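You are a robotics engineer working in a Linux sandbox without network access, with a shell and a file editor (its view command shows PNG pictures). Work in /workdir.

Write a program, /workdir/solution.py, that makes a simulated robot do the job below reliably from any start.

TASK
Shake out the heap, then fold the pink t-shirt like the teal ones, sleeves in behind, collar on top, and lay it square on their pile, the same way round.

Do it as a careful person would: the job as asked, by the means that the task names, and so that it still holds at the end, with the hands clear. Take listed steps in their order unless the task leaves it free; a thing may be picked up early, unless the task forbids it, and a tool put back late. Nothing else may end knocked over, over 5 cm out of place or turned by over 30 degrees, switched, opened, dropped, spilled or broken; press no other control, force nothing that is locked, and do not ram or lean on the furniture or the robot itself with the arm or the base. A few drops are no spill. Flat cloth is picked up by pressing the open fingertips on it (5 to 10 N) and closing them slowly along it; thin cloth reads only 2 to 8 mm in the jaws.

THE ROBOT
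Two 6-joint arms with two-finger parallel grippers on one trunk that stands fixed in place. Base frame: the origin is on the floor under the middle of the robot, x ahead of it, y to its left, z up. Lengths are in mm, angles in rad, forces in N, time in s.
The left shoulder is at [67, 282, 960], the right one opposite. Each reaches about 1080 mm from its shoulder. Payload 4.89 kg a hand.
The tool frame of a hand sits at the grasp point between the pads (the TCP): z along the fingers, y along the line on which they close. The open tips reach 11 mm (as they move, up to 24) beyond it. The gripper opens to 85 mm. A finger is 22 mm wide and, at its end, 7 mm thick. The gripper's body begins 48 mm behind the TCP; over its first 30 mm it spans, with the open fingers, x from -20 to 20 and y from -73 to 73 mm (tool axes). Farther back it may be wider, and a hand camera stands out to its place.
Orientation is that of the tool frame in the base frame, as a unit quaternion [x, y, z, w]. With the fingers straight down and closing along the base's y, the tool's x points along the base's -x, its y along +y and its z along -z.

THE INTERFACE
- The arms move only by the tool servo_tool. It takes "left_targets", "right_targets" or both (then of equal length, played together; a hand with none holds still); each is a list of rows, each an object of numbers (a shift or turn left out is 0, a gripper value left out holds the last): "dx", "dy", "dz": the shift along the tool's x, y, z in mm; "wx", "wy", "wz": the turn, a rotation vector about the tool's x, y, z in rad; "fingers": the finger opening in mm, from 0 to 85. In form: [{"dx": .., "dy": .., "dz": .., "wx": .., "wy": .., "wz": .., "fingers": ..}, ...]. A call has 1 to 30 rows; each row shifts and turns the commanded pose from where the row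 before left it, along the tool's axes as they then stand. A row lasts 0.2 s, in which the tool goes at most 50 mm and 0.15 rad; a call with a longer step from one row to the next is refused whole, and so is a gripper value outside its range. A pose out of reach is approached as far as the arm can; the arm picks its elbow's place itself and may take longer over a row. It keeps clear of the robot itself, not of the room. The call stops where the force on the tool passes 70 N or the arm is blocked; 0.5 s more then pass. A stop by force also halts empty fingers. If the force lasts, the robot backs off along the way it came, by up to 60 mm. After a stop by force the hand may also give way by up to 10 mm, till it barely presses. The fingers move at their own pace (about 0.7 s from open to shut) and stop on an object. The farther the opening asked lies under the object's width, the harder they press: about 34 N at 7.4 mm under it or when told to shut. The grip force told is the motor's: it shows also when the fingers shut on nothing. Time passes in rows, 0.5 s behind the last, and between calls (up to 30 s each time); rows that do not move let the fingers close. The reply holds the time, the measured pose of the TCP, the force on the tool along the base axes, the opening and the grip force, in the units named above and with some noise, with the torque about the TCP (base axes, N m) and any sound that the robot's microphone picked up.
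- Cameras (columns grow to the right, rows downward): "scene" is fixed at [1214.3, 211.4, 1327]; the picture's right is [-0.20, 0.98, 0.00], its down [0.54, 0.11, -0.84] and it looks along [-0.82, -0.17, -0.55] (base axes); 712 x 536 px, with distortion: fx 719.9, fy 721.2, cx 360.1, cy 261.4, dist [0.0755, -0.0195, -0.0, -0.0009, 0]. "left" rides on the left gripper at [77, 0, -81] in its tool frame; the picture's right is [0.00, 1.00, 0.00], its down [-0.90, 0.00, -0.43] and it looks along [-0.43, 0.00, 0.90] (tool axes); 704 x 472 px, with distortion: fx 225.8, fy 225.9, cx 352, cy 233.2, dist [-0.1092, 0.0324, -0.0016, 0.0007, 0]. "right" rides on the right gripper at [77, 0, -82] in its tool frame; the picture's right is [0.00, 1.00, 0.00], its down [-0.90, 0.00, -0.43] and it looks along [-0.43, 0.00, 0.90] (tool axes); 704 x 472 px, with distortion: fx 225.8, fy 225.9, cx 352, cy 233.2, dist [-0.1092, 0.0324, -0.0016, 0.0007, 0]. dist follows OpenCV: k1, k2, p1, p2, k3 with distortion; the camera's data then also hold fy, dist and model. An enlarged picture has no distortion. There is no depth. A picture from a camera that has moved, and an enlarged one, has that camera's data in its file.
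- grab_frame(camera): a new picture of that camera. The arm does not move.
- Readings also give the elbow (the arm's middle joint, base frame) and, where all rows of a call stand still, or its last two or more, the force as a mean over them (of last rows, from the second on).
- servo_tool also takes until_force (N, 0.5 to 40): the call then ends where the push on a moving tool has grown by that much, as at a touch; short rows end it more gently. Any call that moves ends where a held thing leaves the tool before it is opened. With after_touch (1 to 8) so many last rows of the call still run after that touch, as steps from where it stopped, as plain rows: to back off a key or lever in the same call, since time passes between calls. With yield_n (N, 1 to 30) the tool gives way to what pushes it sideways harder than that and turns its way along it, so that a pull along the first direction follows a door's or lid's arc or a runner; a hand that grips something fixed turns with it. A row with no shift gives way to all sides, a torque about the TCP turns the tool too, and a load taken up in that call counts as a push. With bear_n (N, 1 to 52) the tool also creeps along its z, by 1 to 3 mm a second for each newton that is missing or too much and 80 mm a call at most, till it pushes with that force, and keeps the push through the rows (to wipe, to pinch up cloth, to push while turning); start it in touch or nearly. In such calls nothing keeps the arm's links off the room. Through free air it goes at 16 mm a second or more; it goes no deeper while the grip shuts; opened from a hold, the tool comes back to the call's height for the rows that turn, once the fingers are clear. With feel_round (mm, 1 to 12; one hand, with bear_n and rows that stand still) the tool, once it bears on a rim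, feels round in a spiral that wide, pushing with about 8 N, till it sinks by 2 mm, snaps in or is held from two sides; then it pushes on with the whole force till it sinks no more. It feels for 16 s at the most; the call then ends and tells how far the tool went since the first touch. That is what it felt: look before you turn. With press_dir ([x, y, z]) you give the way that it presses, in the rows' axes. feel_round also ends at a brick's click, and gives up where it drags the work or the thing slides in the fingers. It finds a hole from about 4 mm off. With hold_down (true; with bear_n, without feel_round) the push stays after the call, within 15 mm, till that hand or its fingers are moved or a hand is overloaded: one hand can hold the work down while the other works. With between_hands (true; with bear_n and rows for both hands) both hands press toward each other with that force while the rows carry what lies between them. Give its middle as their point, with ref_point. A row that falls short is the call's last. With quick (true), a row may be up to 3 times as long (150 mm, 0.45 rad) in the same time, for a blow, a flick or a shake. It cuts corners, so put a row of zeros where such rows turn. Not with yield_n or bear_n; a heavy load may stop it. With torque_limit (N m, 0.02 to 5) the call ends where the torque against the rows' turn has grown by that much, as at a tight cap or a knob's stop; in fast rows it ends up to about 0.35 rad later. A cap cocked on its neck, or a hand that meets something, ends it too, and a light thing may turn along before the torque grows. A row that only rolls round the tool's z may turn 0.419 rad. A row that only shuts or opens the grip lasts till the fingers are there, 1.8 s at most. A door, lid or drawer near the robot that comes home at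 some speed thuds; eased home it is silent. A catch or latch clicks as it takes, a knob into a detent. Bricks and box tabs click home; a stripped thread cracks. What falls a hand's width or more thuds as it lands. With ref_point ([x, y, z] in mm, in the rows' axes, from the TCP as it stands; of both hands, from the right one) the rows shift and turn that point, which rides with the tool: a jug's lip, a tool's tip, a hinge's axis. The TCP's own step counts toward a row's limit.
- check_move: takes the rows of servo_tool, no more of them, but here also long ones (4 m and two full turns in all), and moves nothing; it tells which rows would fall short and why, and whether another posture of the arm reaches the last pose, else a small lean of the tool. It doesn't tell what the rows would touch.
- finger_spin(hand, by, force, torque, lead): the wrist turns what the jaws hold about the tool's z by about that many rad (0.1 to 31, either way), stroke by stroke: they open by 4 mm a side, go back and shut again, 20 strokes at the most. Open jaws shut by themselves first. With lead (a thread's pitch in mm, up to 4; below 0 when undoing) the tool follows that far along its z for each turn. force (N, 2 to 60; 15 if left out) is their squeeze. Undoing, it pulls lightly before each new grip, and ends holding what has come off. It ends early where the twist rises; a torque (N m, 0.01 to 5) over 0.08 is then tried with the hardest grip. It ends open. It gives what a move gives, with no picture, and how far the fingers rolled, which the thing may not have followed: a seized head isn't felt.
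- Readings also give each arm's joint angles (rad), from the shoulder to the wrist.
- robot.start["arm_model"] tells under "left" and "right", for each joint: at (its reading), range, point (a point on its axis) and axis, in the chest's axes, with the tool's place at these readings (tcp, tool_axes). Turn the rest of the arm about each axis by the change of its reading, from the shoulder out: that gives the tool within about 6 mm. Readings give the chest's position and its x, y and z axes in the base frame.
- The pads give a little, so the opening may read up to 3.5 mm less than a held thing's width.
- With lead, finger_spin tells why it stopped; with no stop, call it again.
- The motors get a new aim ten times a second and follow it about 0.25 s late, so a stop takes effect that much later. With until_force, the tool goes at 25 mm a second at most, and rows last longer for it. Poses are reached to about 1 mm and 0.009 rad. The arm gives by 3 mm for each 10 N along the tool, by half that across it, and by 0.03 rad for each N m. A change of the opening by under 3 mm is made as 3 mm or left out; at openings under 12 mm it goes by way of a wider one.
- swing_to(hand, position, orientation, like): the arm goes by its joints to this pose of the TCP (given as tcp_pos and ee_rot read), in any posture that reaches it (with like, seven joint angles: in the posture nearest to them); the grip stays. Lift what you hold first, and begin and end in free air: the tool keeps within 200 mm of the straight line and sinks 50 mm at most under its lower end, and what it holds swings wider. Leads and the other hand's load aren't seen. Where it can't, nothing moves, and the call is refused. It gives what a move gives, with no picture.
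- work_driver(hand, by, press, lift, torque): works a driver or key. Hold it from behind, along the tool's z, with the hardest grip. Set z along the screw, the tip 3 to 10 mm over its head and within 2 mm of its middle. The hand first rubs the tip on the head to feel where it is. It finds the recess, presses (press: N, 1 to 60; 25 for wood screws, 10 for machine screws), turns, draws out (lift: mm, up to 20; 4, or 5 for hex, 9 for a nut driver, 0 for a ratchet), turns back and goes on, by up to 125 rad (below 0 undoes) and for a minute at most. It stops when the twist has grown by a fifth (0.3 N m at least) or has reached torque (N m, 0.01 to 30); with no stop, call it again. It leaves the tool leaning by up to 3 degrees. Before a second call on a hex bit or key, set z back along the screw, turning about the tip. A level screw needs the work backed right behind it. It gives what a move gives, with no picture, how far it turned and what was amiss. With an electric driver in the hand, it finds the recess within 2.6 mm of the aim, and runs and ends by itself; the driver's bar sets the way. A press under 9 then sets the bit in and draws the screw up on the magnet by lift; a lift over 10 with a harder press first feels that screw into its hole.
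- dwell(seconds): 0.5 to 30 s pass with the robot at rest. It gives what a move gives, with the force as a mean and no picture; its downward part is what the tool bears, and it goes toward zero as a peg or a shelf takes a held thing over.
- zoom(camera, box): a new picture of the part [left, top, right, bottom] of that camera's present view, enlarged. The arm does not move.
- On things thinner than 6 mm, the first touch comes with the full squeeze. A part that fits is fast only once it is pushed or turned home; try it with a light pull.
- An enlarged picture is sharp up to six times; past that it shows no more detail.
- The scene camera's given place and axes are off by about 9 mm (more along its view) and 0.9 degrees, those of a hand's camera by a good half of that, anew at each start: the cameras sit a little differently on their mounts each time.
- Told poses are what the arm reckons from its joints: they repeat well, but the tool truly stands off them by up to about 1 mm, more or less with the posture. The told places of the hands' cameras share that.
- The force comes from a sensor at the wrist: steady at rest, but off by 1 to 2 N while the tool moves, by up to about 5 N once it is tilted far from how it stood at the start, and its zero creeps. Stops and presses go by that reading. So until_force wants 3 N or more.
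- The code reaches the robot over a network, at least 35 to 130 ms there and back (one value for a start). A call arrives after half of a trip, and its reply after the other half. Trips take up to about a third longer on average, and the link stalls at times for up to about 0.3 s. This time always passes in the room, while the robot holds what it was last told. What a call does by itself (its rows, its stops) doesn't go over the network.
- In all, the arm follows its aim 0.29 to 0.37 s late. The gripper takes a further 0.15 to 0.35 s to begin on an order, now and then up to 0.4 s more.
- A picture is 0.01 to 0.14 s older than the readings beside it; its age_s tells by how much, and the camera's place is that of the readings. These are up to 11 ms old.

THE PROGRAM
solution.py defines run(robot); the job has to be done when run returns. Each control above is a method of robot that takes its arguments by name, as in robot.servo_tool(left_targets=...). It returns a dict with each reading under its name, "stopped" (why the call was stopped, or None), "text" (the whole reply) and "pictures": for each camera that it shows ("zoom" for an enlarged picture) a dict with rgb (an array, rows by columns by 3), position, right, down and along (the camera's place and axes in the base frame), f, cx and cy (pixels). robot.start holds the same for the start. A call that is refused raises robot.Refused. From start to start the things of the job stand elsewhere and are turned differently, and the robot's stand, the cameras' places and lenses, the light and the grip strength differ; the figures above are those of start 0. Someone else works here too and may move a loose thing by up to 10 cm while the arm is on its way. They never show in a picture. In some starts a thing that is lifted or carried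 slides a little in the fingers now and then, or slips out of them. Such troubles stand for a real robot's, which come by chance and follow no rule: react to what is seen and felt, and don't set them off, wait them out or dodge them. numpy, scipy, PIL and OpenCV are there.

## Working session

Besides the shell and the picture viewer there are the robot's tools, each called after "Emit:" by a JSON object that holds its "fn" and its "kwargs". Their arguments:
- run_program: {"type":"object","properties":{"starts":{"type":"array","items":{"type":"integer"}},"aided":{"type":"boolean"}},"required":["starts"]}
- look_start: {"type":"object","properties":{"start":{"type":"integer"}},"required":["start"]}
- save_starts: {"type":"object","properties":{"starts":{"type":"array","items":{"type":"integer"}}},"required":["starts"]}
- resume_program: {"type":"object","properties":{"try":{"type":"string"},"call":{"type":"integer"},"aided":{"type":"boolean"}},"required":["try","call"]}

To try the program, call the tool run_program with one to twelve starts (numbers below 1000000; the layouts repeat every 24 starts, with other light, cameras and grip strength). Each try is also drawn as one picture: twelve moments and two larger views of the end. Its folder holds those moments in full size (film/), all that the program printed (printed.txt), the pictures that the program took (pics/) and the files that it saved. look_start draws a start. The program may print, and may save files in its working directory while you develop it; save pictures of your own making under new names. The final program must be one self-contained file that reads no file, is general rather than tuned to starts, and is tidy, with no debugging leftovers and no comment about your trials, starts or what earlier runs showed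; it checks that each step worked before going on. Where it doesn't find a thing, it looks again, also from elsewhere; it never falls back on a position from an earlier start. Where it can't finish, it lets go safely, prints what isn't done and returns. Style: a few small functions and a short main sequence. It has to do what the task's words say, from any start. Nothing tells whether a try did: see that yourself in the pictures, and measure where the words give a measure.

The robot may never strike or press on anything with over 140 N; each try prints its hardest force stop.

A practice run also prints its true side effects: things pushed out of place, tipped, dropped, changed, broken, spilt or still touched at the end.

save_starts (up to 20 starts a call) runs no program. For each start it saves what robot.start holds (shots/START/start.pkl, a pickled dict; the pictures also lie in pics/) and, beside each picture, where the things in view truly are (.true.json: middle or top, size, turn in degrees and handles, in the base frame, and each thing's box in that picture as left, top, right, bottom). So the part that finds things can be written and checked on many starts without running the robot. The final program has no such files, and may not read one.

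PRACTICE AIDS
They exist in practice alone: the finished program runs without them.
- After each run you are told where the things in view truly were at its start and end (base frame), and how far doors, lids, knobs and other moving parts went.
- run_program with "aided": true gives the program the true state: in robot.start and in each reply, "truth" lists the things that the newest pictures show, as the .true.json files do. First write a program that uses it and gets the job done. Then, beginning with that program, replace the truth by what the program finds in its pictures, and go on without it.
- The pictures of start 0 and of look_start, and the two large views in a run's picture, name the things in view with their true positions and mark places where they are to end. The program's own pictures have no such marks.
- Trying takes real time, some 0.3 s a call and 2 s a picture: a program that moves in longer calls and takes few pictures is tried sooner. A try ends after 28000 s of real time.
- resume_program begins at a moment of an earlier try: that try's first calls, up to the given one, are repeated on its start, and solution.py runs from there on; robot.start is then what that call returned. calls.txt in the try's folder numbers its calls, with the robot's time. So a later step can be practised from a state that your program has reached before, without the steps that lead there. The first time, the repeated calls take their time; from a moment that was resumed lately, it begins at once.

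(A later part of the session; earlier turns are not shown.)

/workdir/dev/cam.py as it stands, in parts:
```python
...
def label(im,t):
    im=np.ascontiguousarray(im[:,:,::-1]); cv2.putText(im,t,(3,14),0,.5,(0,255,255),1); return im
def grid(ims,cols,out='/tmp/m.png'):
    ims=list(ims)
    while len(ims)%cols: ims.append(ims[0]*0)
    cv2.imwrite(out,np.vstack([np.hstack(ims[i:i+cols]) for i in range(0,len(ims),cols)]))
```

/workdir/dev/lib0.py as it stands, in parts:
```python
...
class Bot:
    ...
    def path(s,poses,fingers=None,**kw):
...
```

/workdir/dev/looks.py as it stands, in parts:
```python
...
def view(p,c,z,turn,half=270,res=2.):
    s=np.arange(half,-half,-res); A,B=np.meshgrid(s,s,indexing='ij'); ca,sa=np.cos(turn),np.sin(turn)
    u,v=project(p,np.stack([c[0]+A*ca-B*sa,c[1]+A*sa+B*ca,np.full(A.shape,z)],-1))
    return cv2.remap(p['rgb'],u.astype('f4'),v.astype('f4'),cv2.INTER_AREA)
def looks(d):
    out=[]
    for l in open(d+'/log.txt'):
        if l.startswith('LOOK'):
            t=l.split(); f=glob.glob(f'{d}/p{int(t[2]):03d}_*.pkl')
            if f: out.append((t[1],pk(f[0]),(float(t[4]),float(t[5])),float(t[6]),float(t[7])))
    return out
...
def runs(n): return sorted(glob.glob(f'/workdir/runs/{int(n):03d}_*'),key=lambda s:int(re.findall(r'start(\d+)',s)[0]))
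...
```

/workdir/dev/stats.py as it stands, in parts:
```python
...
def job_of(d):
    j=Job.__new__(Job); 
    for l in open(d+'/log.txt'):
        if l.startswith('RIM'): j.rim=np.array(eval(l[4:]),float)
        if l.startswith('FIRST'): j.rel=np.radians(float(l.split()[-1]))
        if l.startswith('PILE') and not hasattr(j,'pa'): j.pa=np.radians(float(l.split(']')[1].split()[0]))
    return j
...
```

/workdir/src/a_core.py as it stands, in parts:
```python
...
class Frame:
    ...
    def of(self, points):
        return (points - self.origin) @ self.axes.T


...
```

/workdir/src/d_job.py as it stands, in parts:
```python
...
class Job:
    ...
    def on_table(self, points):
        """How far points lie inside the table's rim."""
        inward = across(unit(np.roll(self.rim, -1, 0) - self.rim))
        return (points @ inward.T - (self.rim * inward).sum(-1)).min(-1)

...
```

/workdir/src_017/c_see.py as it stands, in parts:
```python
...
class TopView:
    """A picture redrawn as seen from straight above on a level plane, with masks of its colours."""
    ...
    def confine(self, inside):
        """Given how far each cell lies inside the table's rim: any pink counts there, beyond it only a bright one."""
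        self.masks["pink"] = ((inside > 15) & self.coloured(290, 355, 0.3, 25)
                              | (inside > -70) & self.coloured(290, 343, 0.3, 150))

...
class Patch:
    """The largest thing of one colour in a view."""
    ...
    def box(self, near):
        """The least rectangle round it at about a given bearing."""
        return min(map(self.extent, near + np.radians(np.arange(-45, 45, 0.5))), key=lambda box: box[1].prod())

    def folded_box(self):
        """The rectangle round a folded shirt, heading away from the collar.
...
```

View /tmp/m.png

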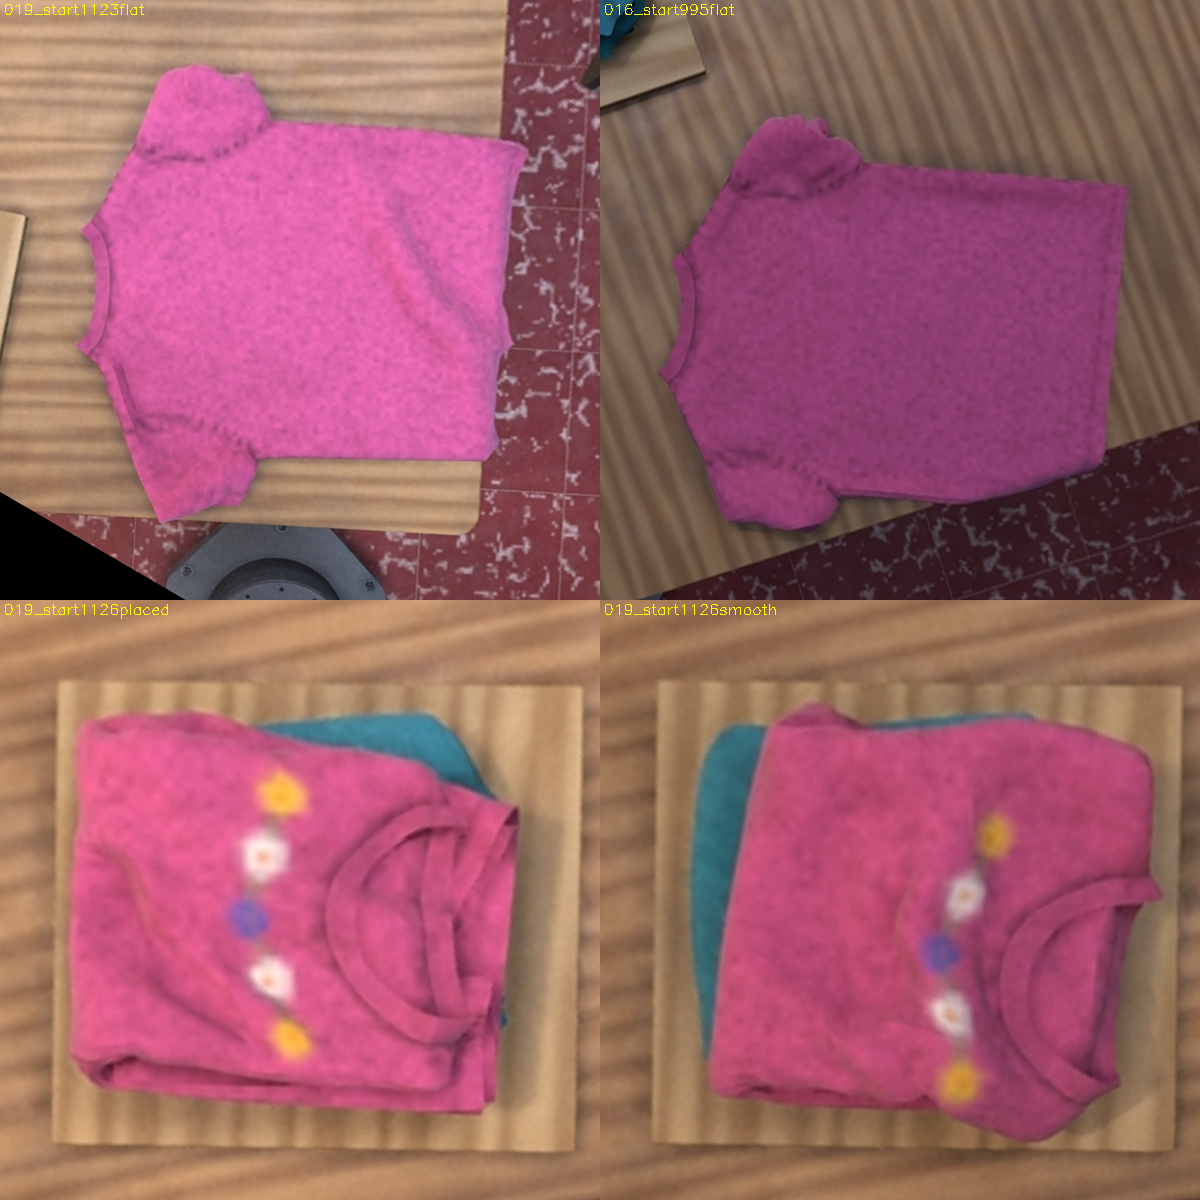

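```bash
cd /workdir; cat > dev/pairs.py <<'E'
"""last strip picture and the half picture of given starts"""
import sys; sys.path.insert(0,'/workdir/dev')
from looks import *
ims=[]
for k in sys.argv[1:]:
    d=sorted(glob.glob(f'/workdir/runs/*_start{k}'))[0]; L=looks(d)
    for tag,H in(('flat',260),('strip',210),('half',135)):
        c=[x for x in L if x[0]==tag]
        t,p,c,z,turn=c[-1]; im=view(p,c,z+2,turn,H,H/150); ims.append(label(im,f'{tag} {k}'))
grid(ims,6)
E
python3 dev/pairs.py 1111 1118 962 963 982 1067 1109 1117 964 965
```

```text
(no output)
```

View /tmp/m.png

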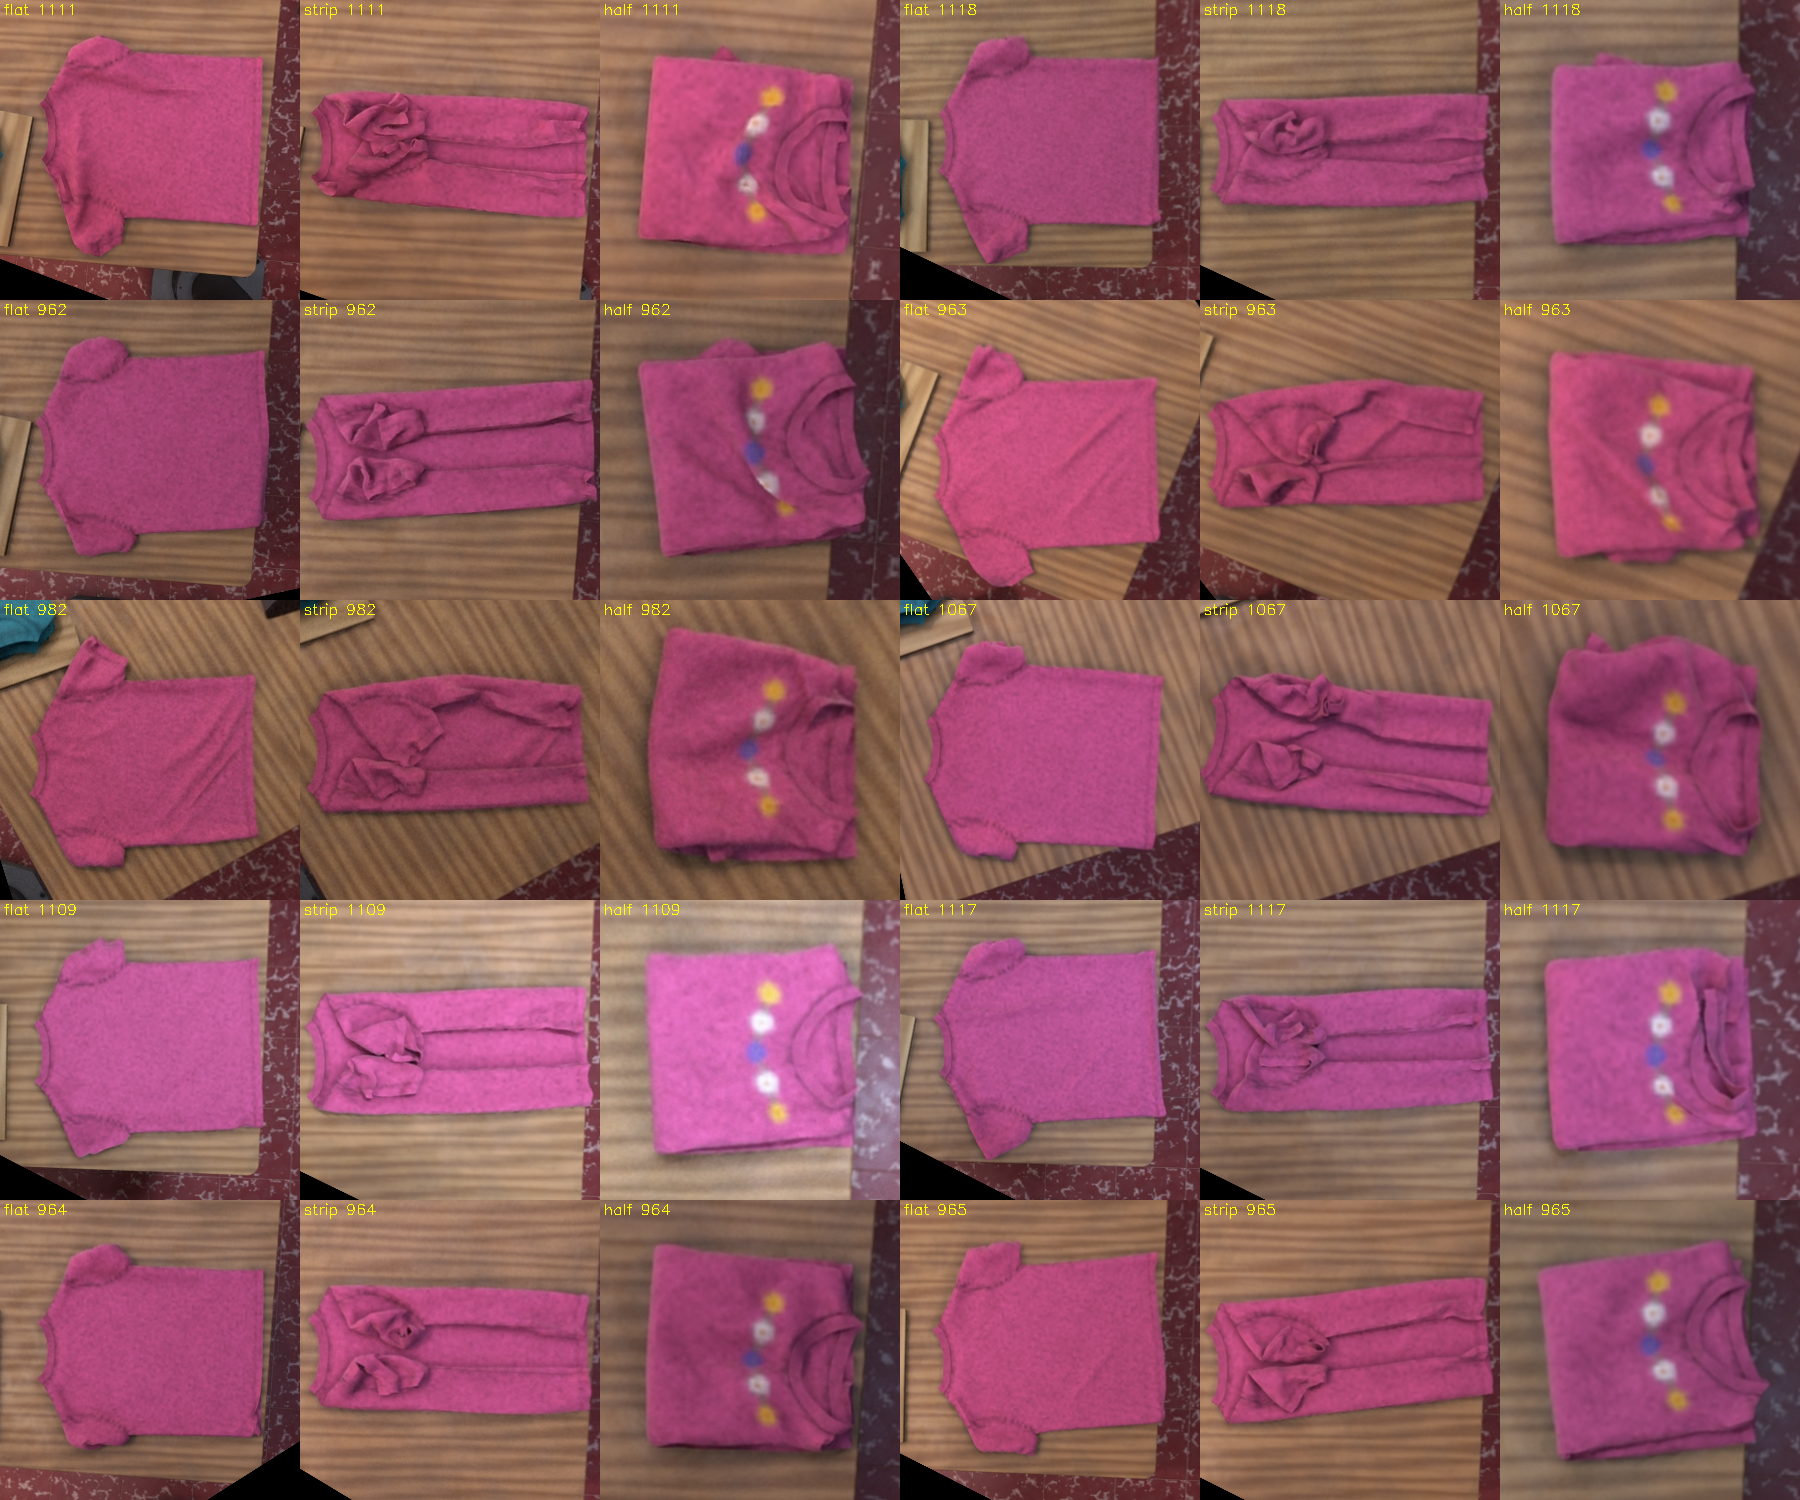

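```bash
cd /workdir; python3 dev/looks.py 019 1 5 6 9 11 -t flat,strip,half -r 1.5 -H 240; for k in 1107 1122; do grep -E "^(MOVE|measure|STEP|LANE)" runs/019_start$k/log.txt | cut -c1-150; done
```

```text
LANE [766 466] 158 rel 20
STEP shake_out
MOVE cost 3.8 [('r', [637, 413], [367, 448], 'lean0.6', 'twist-0.50'), ('l', [617, 585], [702, 707], 'lean0.0', 'twist0.00')]
measure [669 390] 121.8 L 274 W 296 all 465 open 
STEP spread
MOVE cost 3.6 [('r', [554, 343], [692, 345], 'lean0.2', 'twist0.00'), ('l', [760, 488], [798, 604], 'lean0.0', 'twist0.00')]
measure [764 462] 152.8 L 394 W 294 all 385 open flat
STEP fold_sides
MOVE cost 0.0 [('l', [673, 368], [707, 459], 'lean0.0', 'twist0.00')]
measure [788 504] 164.8 L 406 W 224 all 377  
MOVE cost 0.0 [('l', [450, 454], [514, 578], 'lean0.0', 'twist0.00')]
measure [778 487] 152.3 L 392 W 233 all 304  
MOVE cost 0.0 [('l', [787, 589], [734, 512], 'lean0.0', 'twist0.00')]
measure [755 450] 142.8 L 389 W 176 all 291  
MOVE cost 0.0 [('l', [595, 738], [515, 583], 'lean0.0', 'twist0.00')]
measure [769 469] 157.3 L 397 W 175 all 199  
STEP fold_in_half
MOVE cost 5.1 [('r', [421, 547], [706, 416], 'lean0.8', 'twist0.30'), ('l', [478, 674], [759, 553], 'lean0.0', 'twist0.00')]
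STEP lay_on_pile
MOVE cost 0.0 [('l', [614, 531], [233, 828], 'lean0.0', 'twist0.00')]
LANE [995  87] 136 rel 50
STEP shake_out
MOVE cost 3.0 [('r', [792, 53], [646, -2], 'lean0.4', 'twist0.00'), ('l', [924, 168], [746, 409], 'lean0.2', 'twist0.00')]
measure [927 122] 159.9 L 283 W 296 all 464 open 
STEP spread
MOVE cost 3.5 [('r', [842, 17], [883, 1], 'lean0.2', 'twist0.00'), ('l', [944, 251], [1076, 204], 'lean0.4', 'twist-0.35')]
measure [996  74] 138.4 L 394 W 292 all 401 open flat
STEP fold_sides
MOVE cost 3.2 [('r', [911, 36], [930, 57], 'lean0.4', 'twist0.35'), ('l', [688, 150], [770, 242], 'lean0.0', 'twist0.00')]
measure [1017   97] 138.4 L 394 W 230 all 319  
MOVE cost 2.8 [('l', [1051, 193], [980, 131], 'lean0.6', 'twist0.35')]
measure [1002   78] 138.4 L 396 W 181 all 313  
MOVE cost 0.0 [('l', [912, 383], [789, 244], 'lean0.0', 'twist0.00')]
measure [1005   82] 141.9 L 398 W 182 all 192  
STEP fold_in_half
MOVE cost 1.9 [('r', [689, 257], [938, 50], 'lean0.4', 'twist0.00'), ('l', [768, 353], [1017, 156], 'lean0.0', 'twist0.00')]
STEP lay_on_pile
MOVE cost 0.0 [('l', [872, 183], [810, 659], 'lean0.0', 'twist0.00')]
```

View /tmp/m.png

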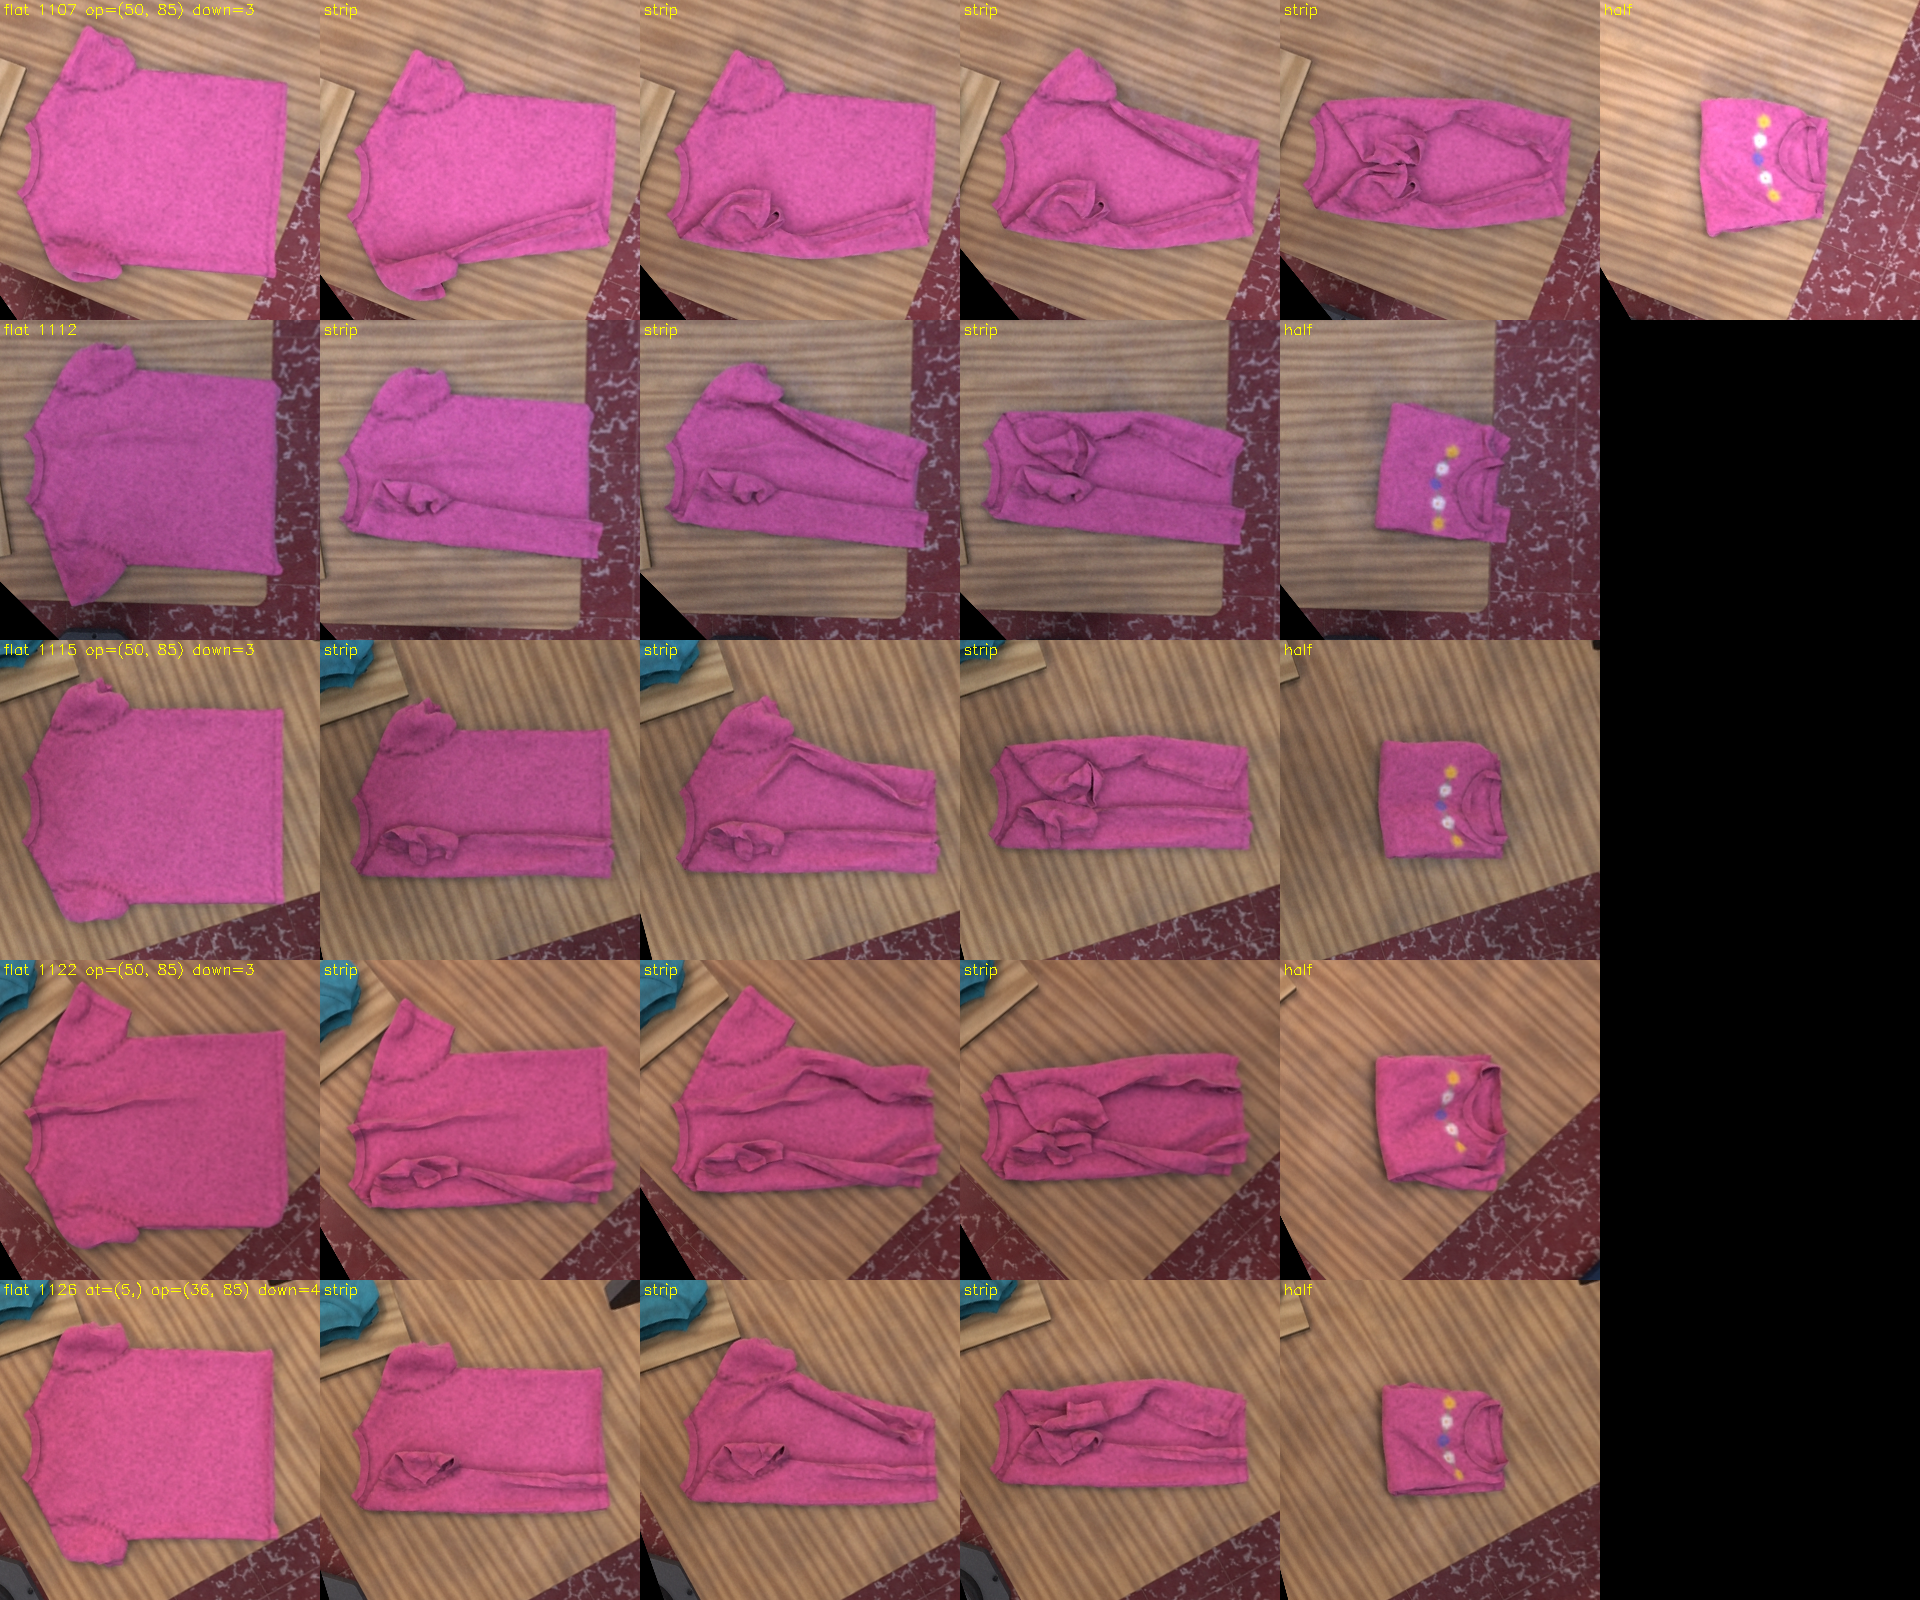

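```bash
cd /workdir; cat > /tmp/t3.py <<'E'
import sys; sys.argv=sys.argv[:1]
exec(open('/workdir/dev/score.py').read())
from scipy import ndimage
for n in('015','017','019'):
  for d in runs(n):
    LK=looks(d); job=job_of(d); o=d[-10:]
    for tag,col,z in(('pile','teal',775),('half','pink',748),('placed','pink',799),('smooth','pink',799)):
        c=[x for x in LK if x[0]==tag]
        if not c: continue
        _,p,c,_,turn=c[-1]; v=TopView(p,c,z)
        if col=='pink': v.confine(job.on_table(v.places))
        P=Patch(v,col); b,h=P.box(turn+np.pi/2)
        if tag=='pile': b,h=P.folded_box()
        q=b.of(P.print)[:,1]; o+=f' | {tag} {np.ptp(q):.0f} sd {q.std():.1f}'
        if tag!='pile':
            al,asd=b.of(P.outline).T; t=[]
            for s in(1,-1):
                prof=np.array([(s*asd)[np.abs(al-a)<2].max() for a in np.arange(-h[0]+22,h[0]-32,3)]); t.append(int(ndimage.white_tophat(prof,27,mode='nearest').max()))
            o+=f' tip {t}'
    print(o)
E
python3 /tmp/t3.py
```

```text
5_start960 | pile 132 sd 44.7 | half 127 sd 31.2 tip [2, 3] | placed 108 sd 33.0 tip [0, 5]
5_start961 | pile 131 sd 44.5
5_start962 | pile 135 sd 45.8 | half 123 sd 38.5 tip [1, 14] | placed 129 sd 41.3 tip [1, 16]
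5_start963 | pile 132 sd 44.6 | half 120 sd 38.7 tip [9, 1] | placed 115 sd 36.2 tip [11, 1]
5_start964 | pile 134 sd 45.4 | half 117 sd 37.8 tip [0, 4] | placed 109 sd 35.6 tip [2, 1]
5_start965 | pile 131 sd 44.8 | half 123 sd 39.1 tip [1, 3] | placed 116 sd 36.8 tip [1, 2]
5_start968 | pile 135 sd 45.7 | half 124 sd 39.5 tip [2, 5] | placed 121 sd 40.3 tip [1, 5]
5_start971 | pile 132 sd 44.8 | half 112 sd 34.4 tip [2, 5] | placed 105 sd 33.4 tip [1, 1]
5_start974 | pile 135 sd 46.0 | half 124 sd 39.2 tip [2, 1] | placed 122 sd 38.9 tip [0, 8]
5_start978 | pile 134 sd 45.0 | half 123 sd 38.4 tip [1, 3] | placed 115 sd 37.6 tip [5, 1]
5_start982 | pile 131 sd 44.8 | half 121 sd 38.2 tip [2, 5] | placed 118 sd 37.7 tip [9, 3]
5_start983 | pile 131 sd 44.7 | half 114 sd 33.2 tip [2, 2] | placed 124 sd 39.7 tip [1, 2]
_start1032 | pile 133 sd 44.8 | half 121 sd 30.6 tip [1, 2] | placed 127 sd 39.2 tip [0, 5]
_start1035 | pile 135 sd 45.2 | half 123 sd 38.9 tip [3, 5] | placed 112 sd 37.1 tip [1, 7]
_start1040 | pile 134 sd 45.0
_start1043 | pile 132 sd 45.5 | half 121 sd 37.7 tip [2, 3] | placed 113 sd 35.7 tip [1, 5]
_start1050 | pile 134 sd 45.6 | half 106 sd 34.8 tip [5, 4] | placed 109 sd 36.0 tip [1, 3]
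_start1054 | pile 132 sd 44.6 | half 123 sd 40.1 tip [2, 3] | placed 105 sd 35.0 tip [1, 4]
_start1059 | pile 135 sd 45.7 | half 121 sd 38.4 tip [1, 1] | placed 103 sd 32.6 tip [1, 4]
_start1064 | pile 135 sd 45.0 | half 109 sd 34.2 tip [1, 3] | placed 98 sd 32.5 tip [1, 3]
_start1067 | pile 138 sd 46.5 | half 122 sd 39.7 tip [4, 15] | placed 113 sd 35.9 tip [1, 9]
_start1074 | pile 128 sd 43.8 | half 117 sd 37.4 tip [5, 6] | placed 115 sd 36.7 tip [4, 8]
_start1078 | pile 133 sd 45.4 | half 123 sd 39.1 tip [2, 2] | placed 118 sd 38.5 tip [2, 2]
_start1083 | pile 133 sd 45.0 | half 123 sd 39.6 tip [12, 2] | placed 108 sd 34.8 tip [7, 2]
_start1105 | pile 132 sd 45.1 | half 102 sd 20.0 tip [1, 6] | placed 105 sd 33.5 tip [1, 1] | smooth 122 sd 38.9 tip [2, 1]
_start1107 | pile 134 sd 45.2 | half 127 sd 40.0 tip [6, 1] | placed 114 sd 37.8 tip [1, 2] | smooth 128 sd 41.3 tip [1, 2]
_start1108 | pile 133 sd 45.0 | half 126 sd 41.3 tip [2, 2] | placed 99 sd 35.6 tip [2, 1] | smooth 119 sd 39.4 tip [4, 3]
_start1109 | pile 134 sd 45.2 | half 126 sd 40.3 tip [6, 6] | placed 120 sd 39.1 tip [5, 2] | smooth 129 sd 43.5 tip [3, 2]
_start1111 | pile 131 sd 44.7 | half 119 sd 39.5 tip [1, 11] | placed 112 sd 36.1 tip [1, 19] | smooth 120 sd 37.4 tip [1, 20]
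_start1112 | pile 135 sd 45.3 | half 128 sd 41.2 tip [1, 7] | placed 114 sd 38.2 tip [1, 4] | smooth 127 sd 41.9 tip [0, 3]
_start1115 | pile 131 sd 44.8 | half 119 sd 38.2 tip [1, 2] | placed 106 sd 35.5 tip [1, 4] | smooth 119 sd 38.4 tip [2, 4]
_start1117 | pile 132 sd 44.8 | half 124 sd 39.2 tip [1, 4] | placed 115 sd 38.3 tip [1, 2] | smooth 125 sd 41.6 tip [1, 3]
_start1118 | pile 129 sd 44.3 | half 116 sd 36.0 tip [0, 10] | placed 115 sd 36.6 tip [2, 14] | smooth 121 sd 39.1 tip [1, 12]
_start1122 | pile 134 sd 45.6 | half 119 sd 37.0 tip [2, 2] | placed 114 sd 36.9 tip [11, 2] | smooth 124 sd 40.2 tip [11, 3]
_start1123 | pile 131 sd 44.3
_start1126 | pile 129 sd 43.7 | half 123 sd 36.3 tip [1, 6] | placed 121 sd 38.7 tip [0, 4] | smooth 68 sd 21.0 tip [10, 5]
```

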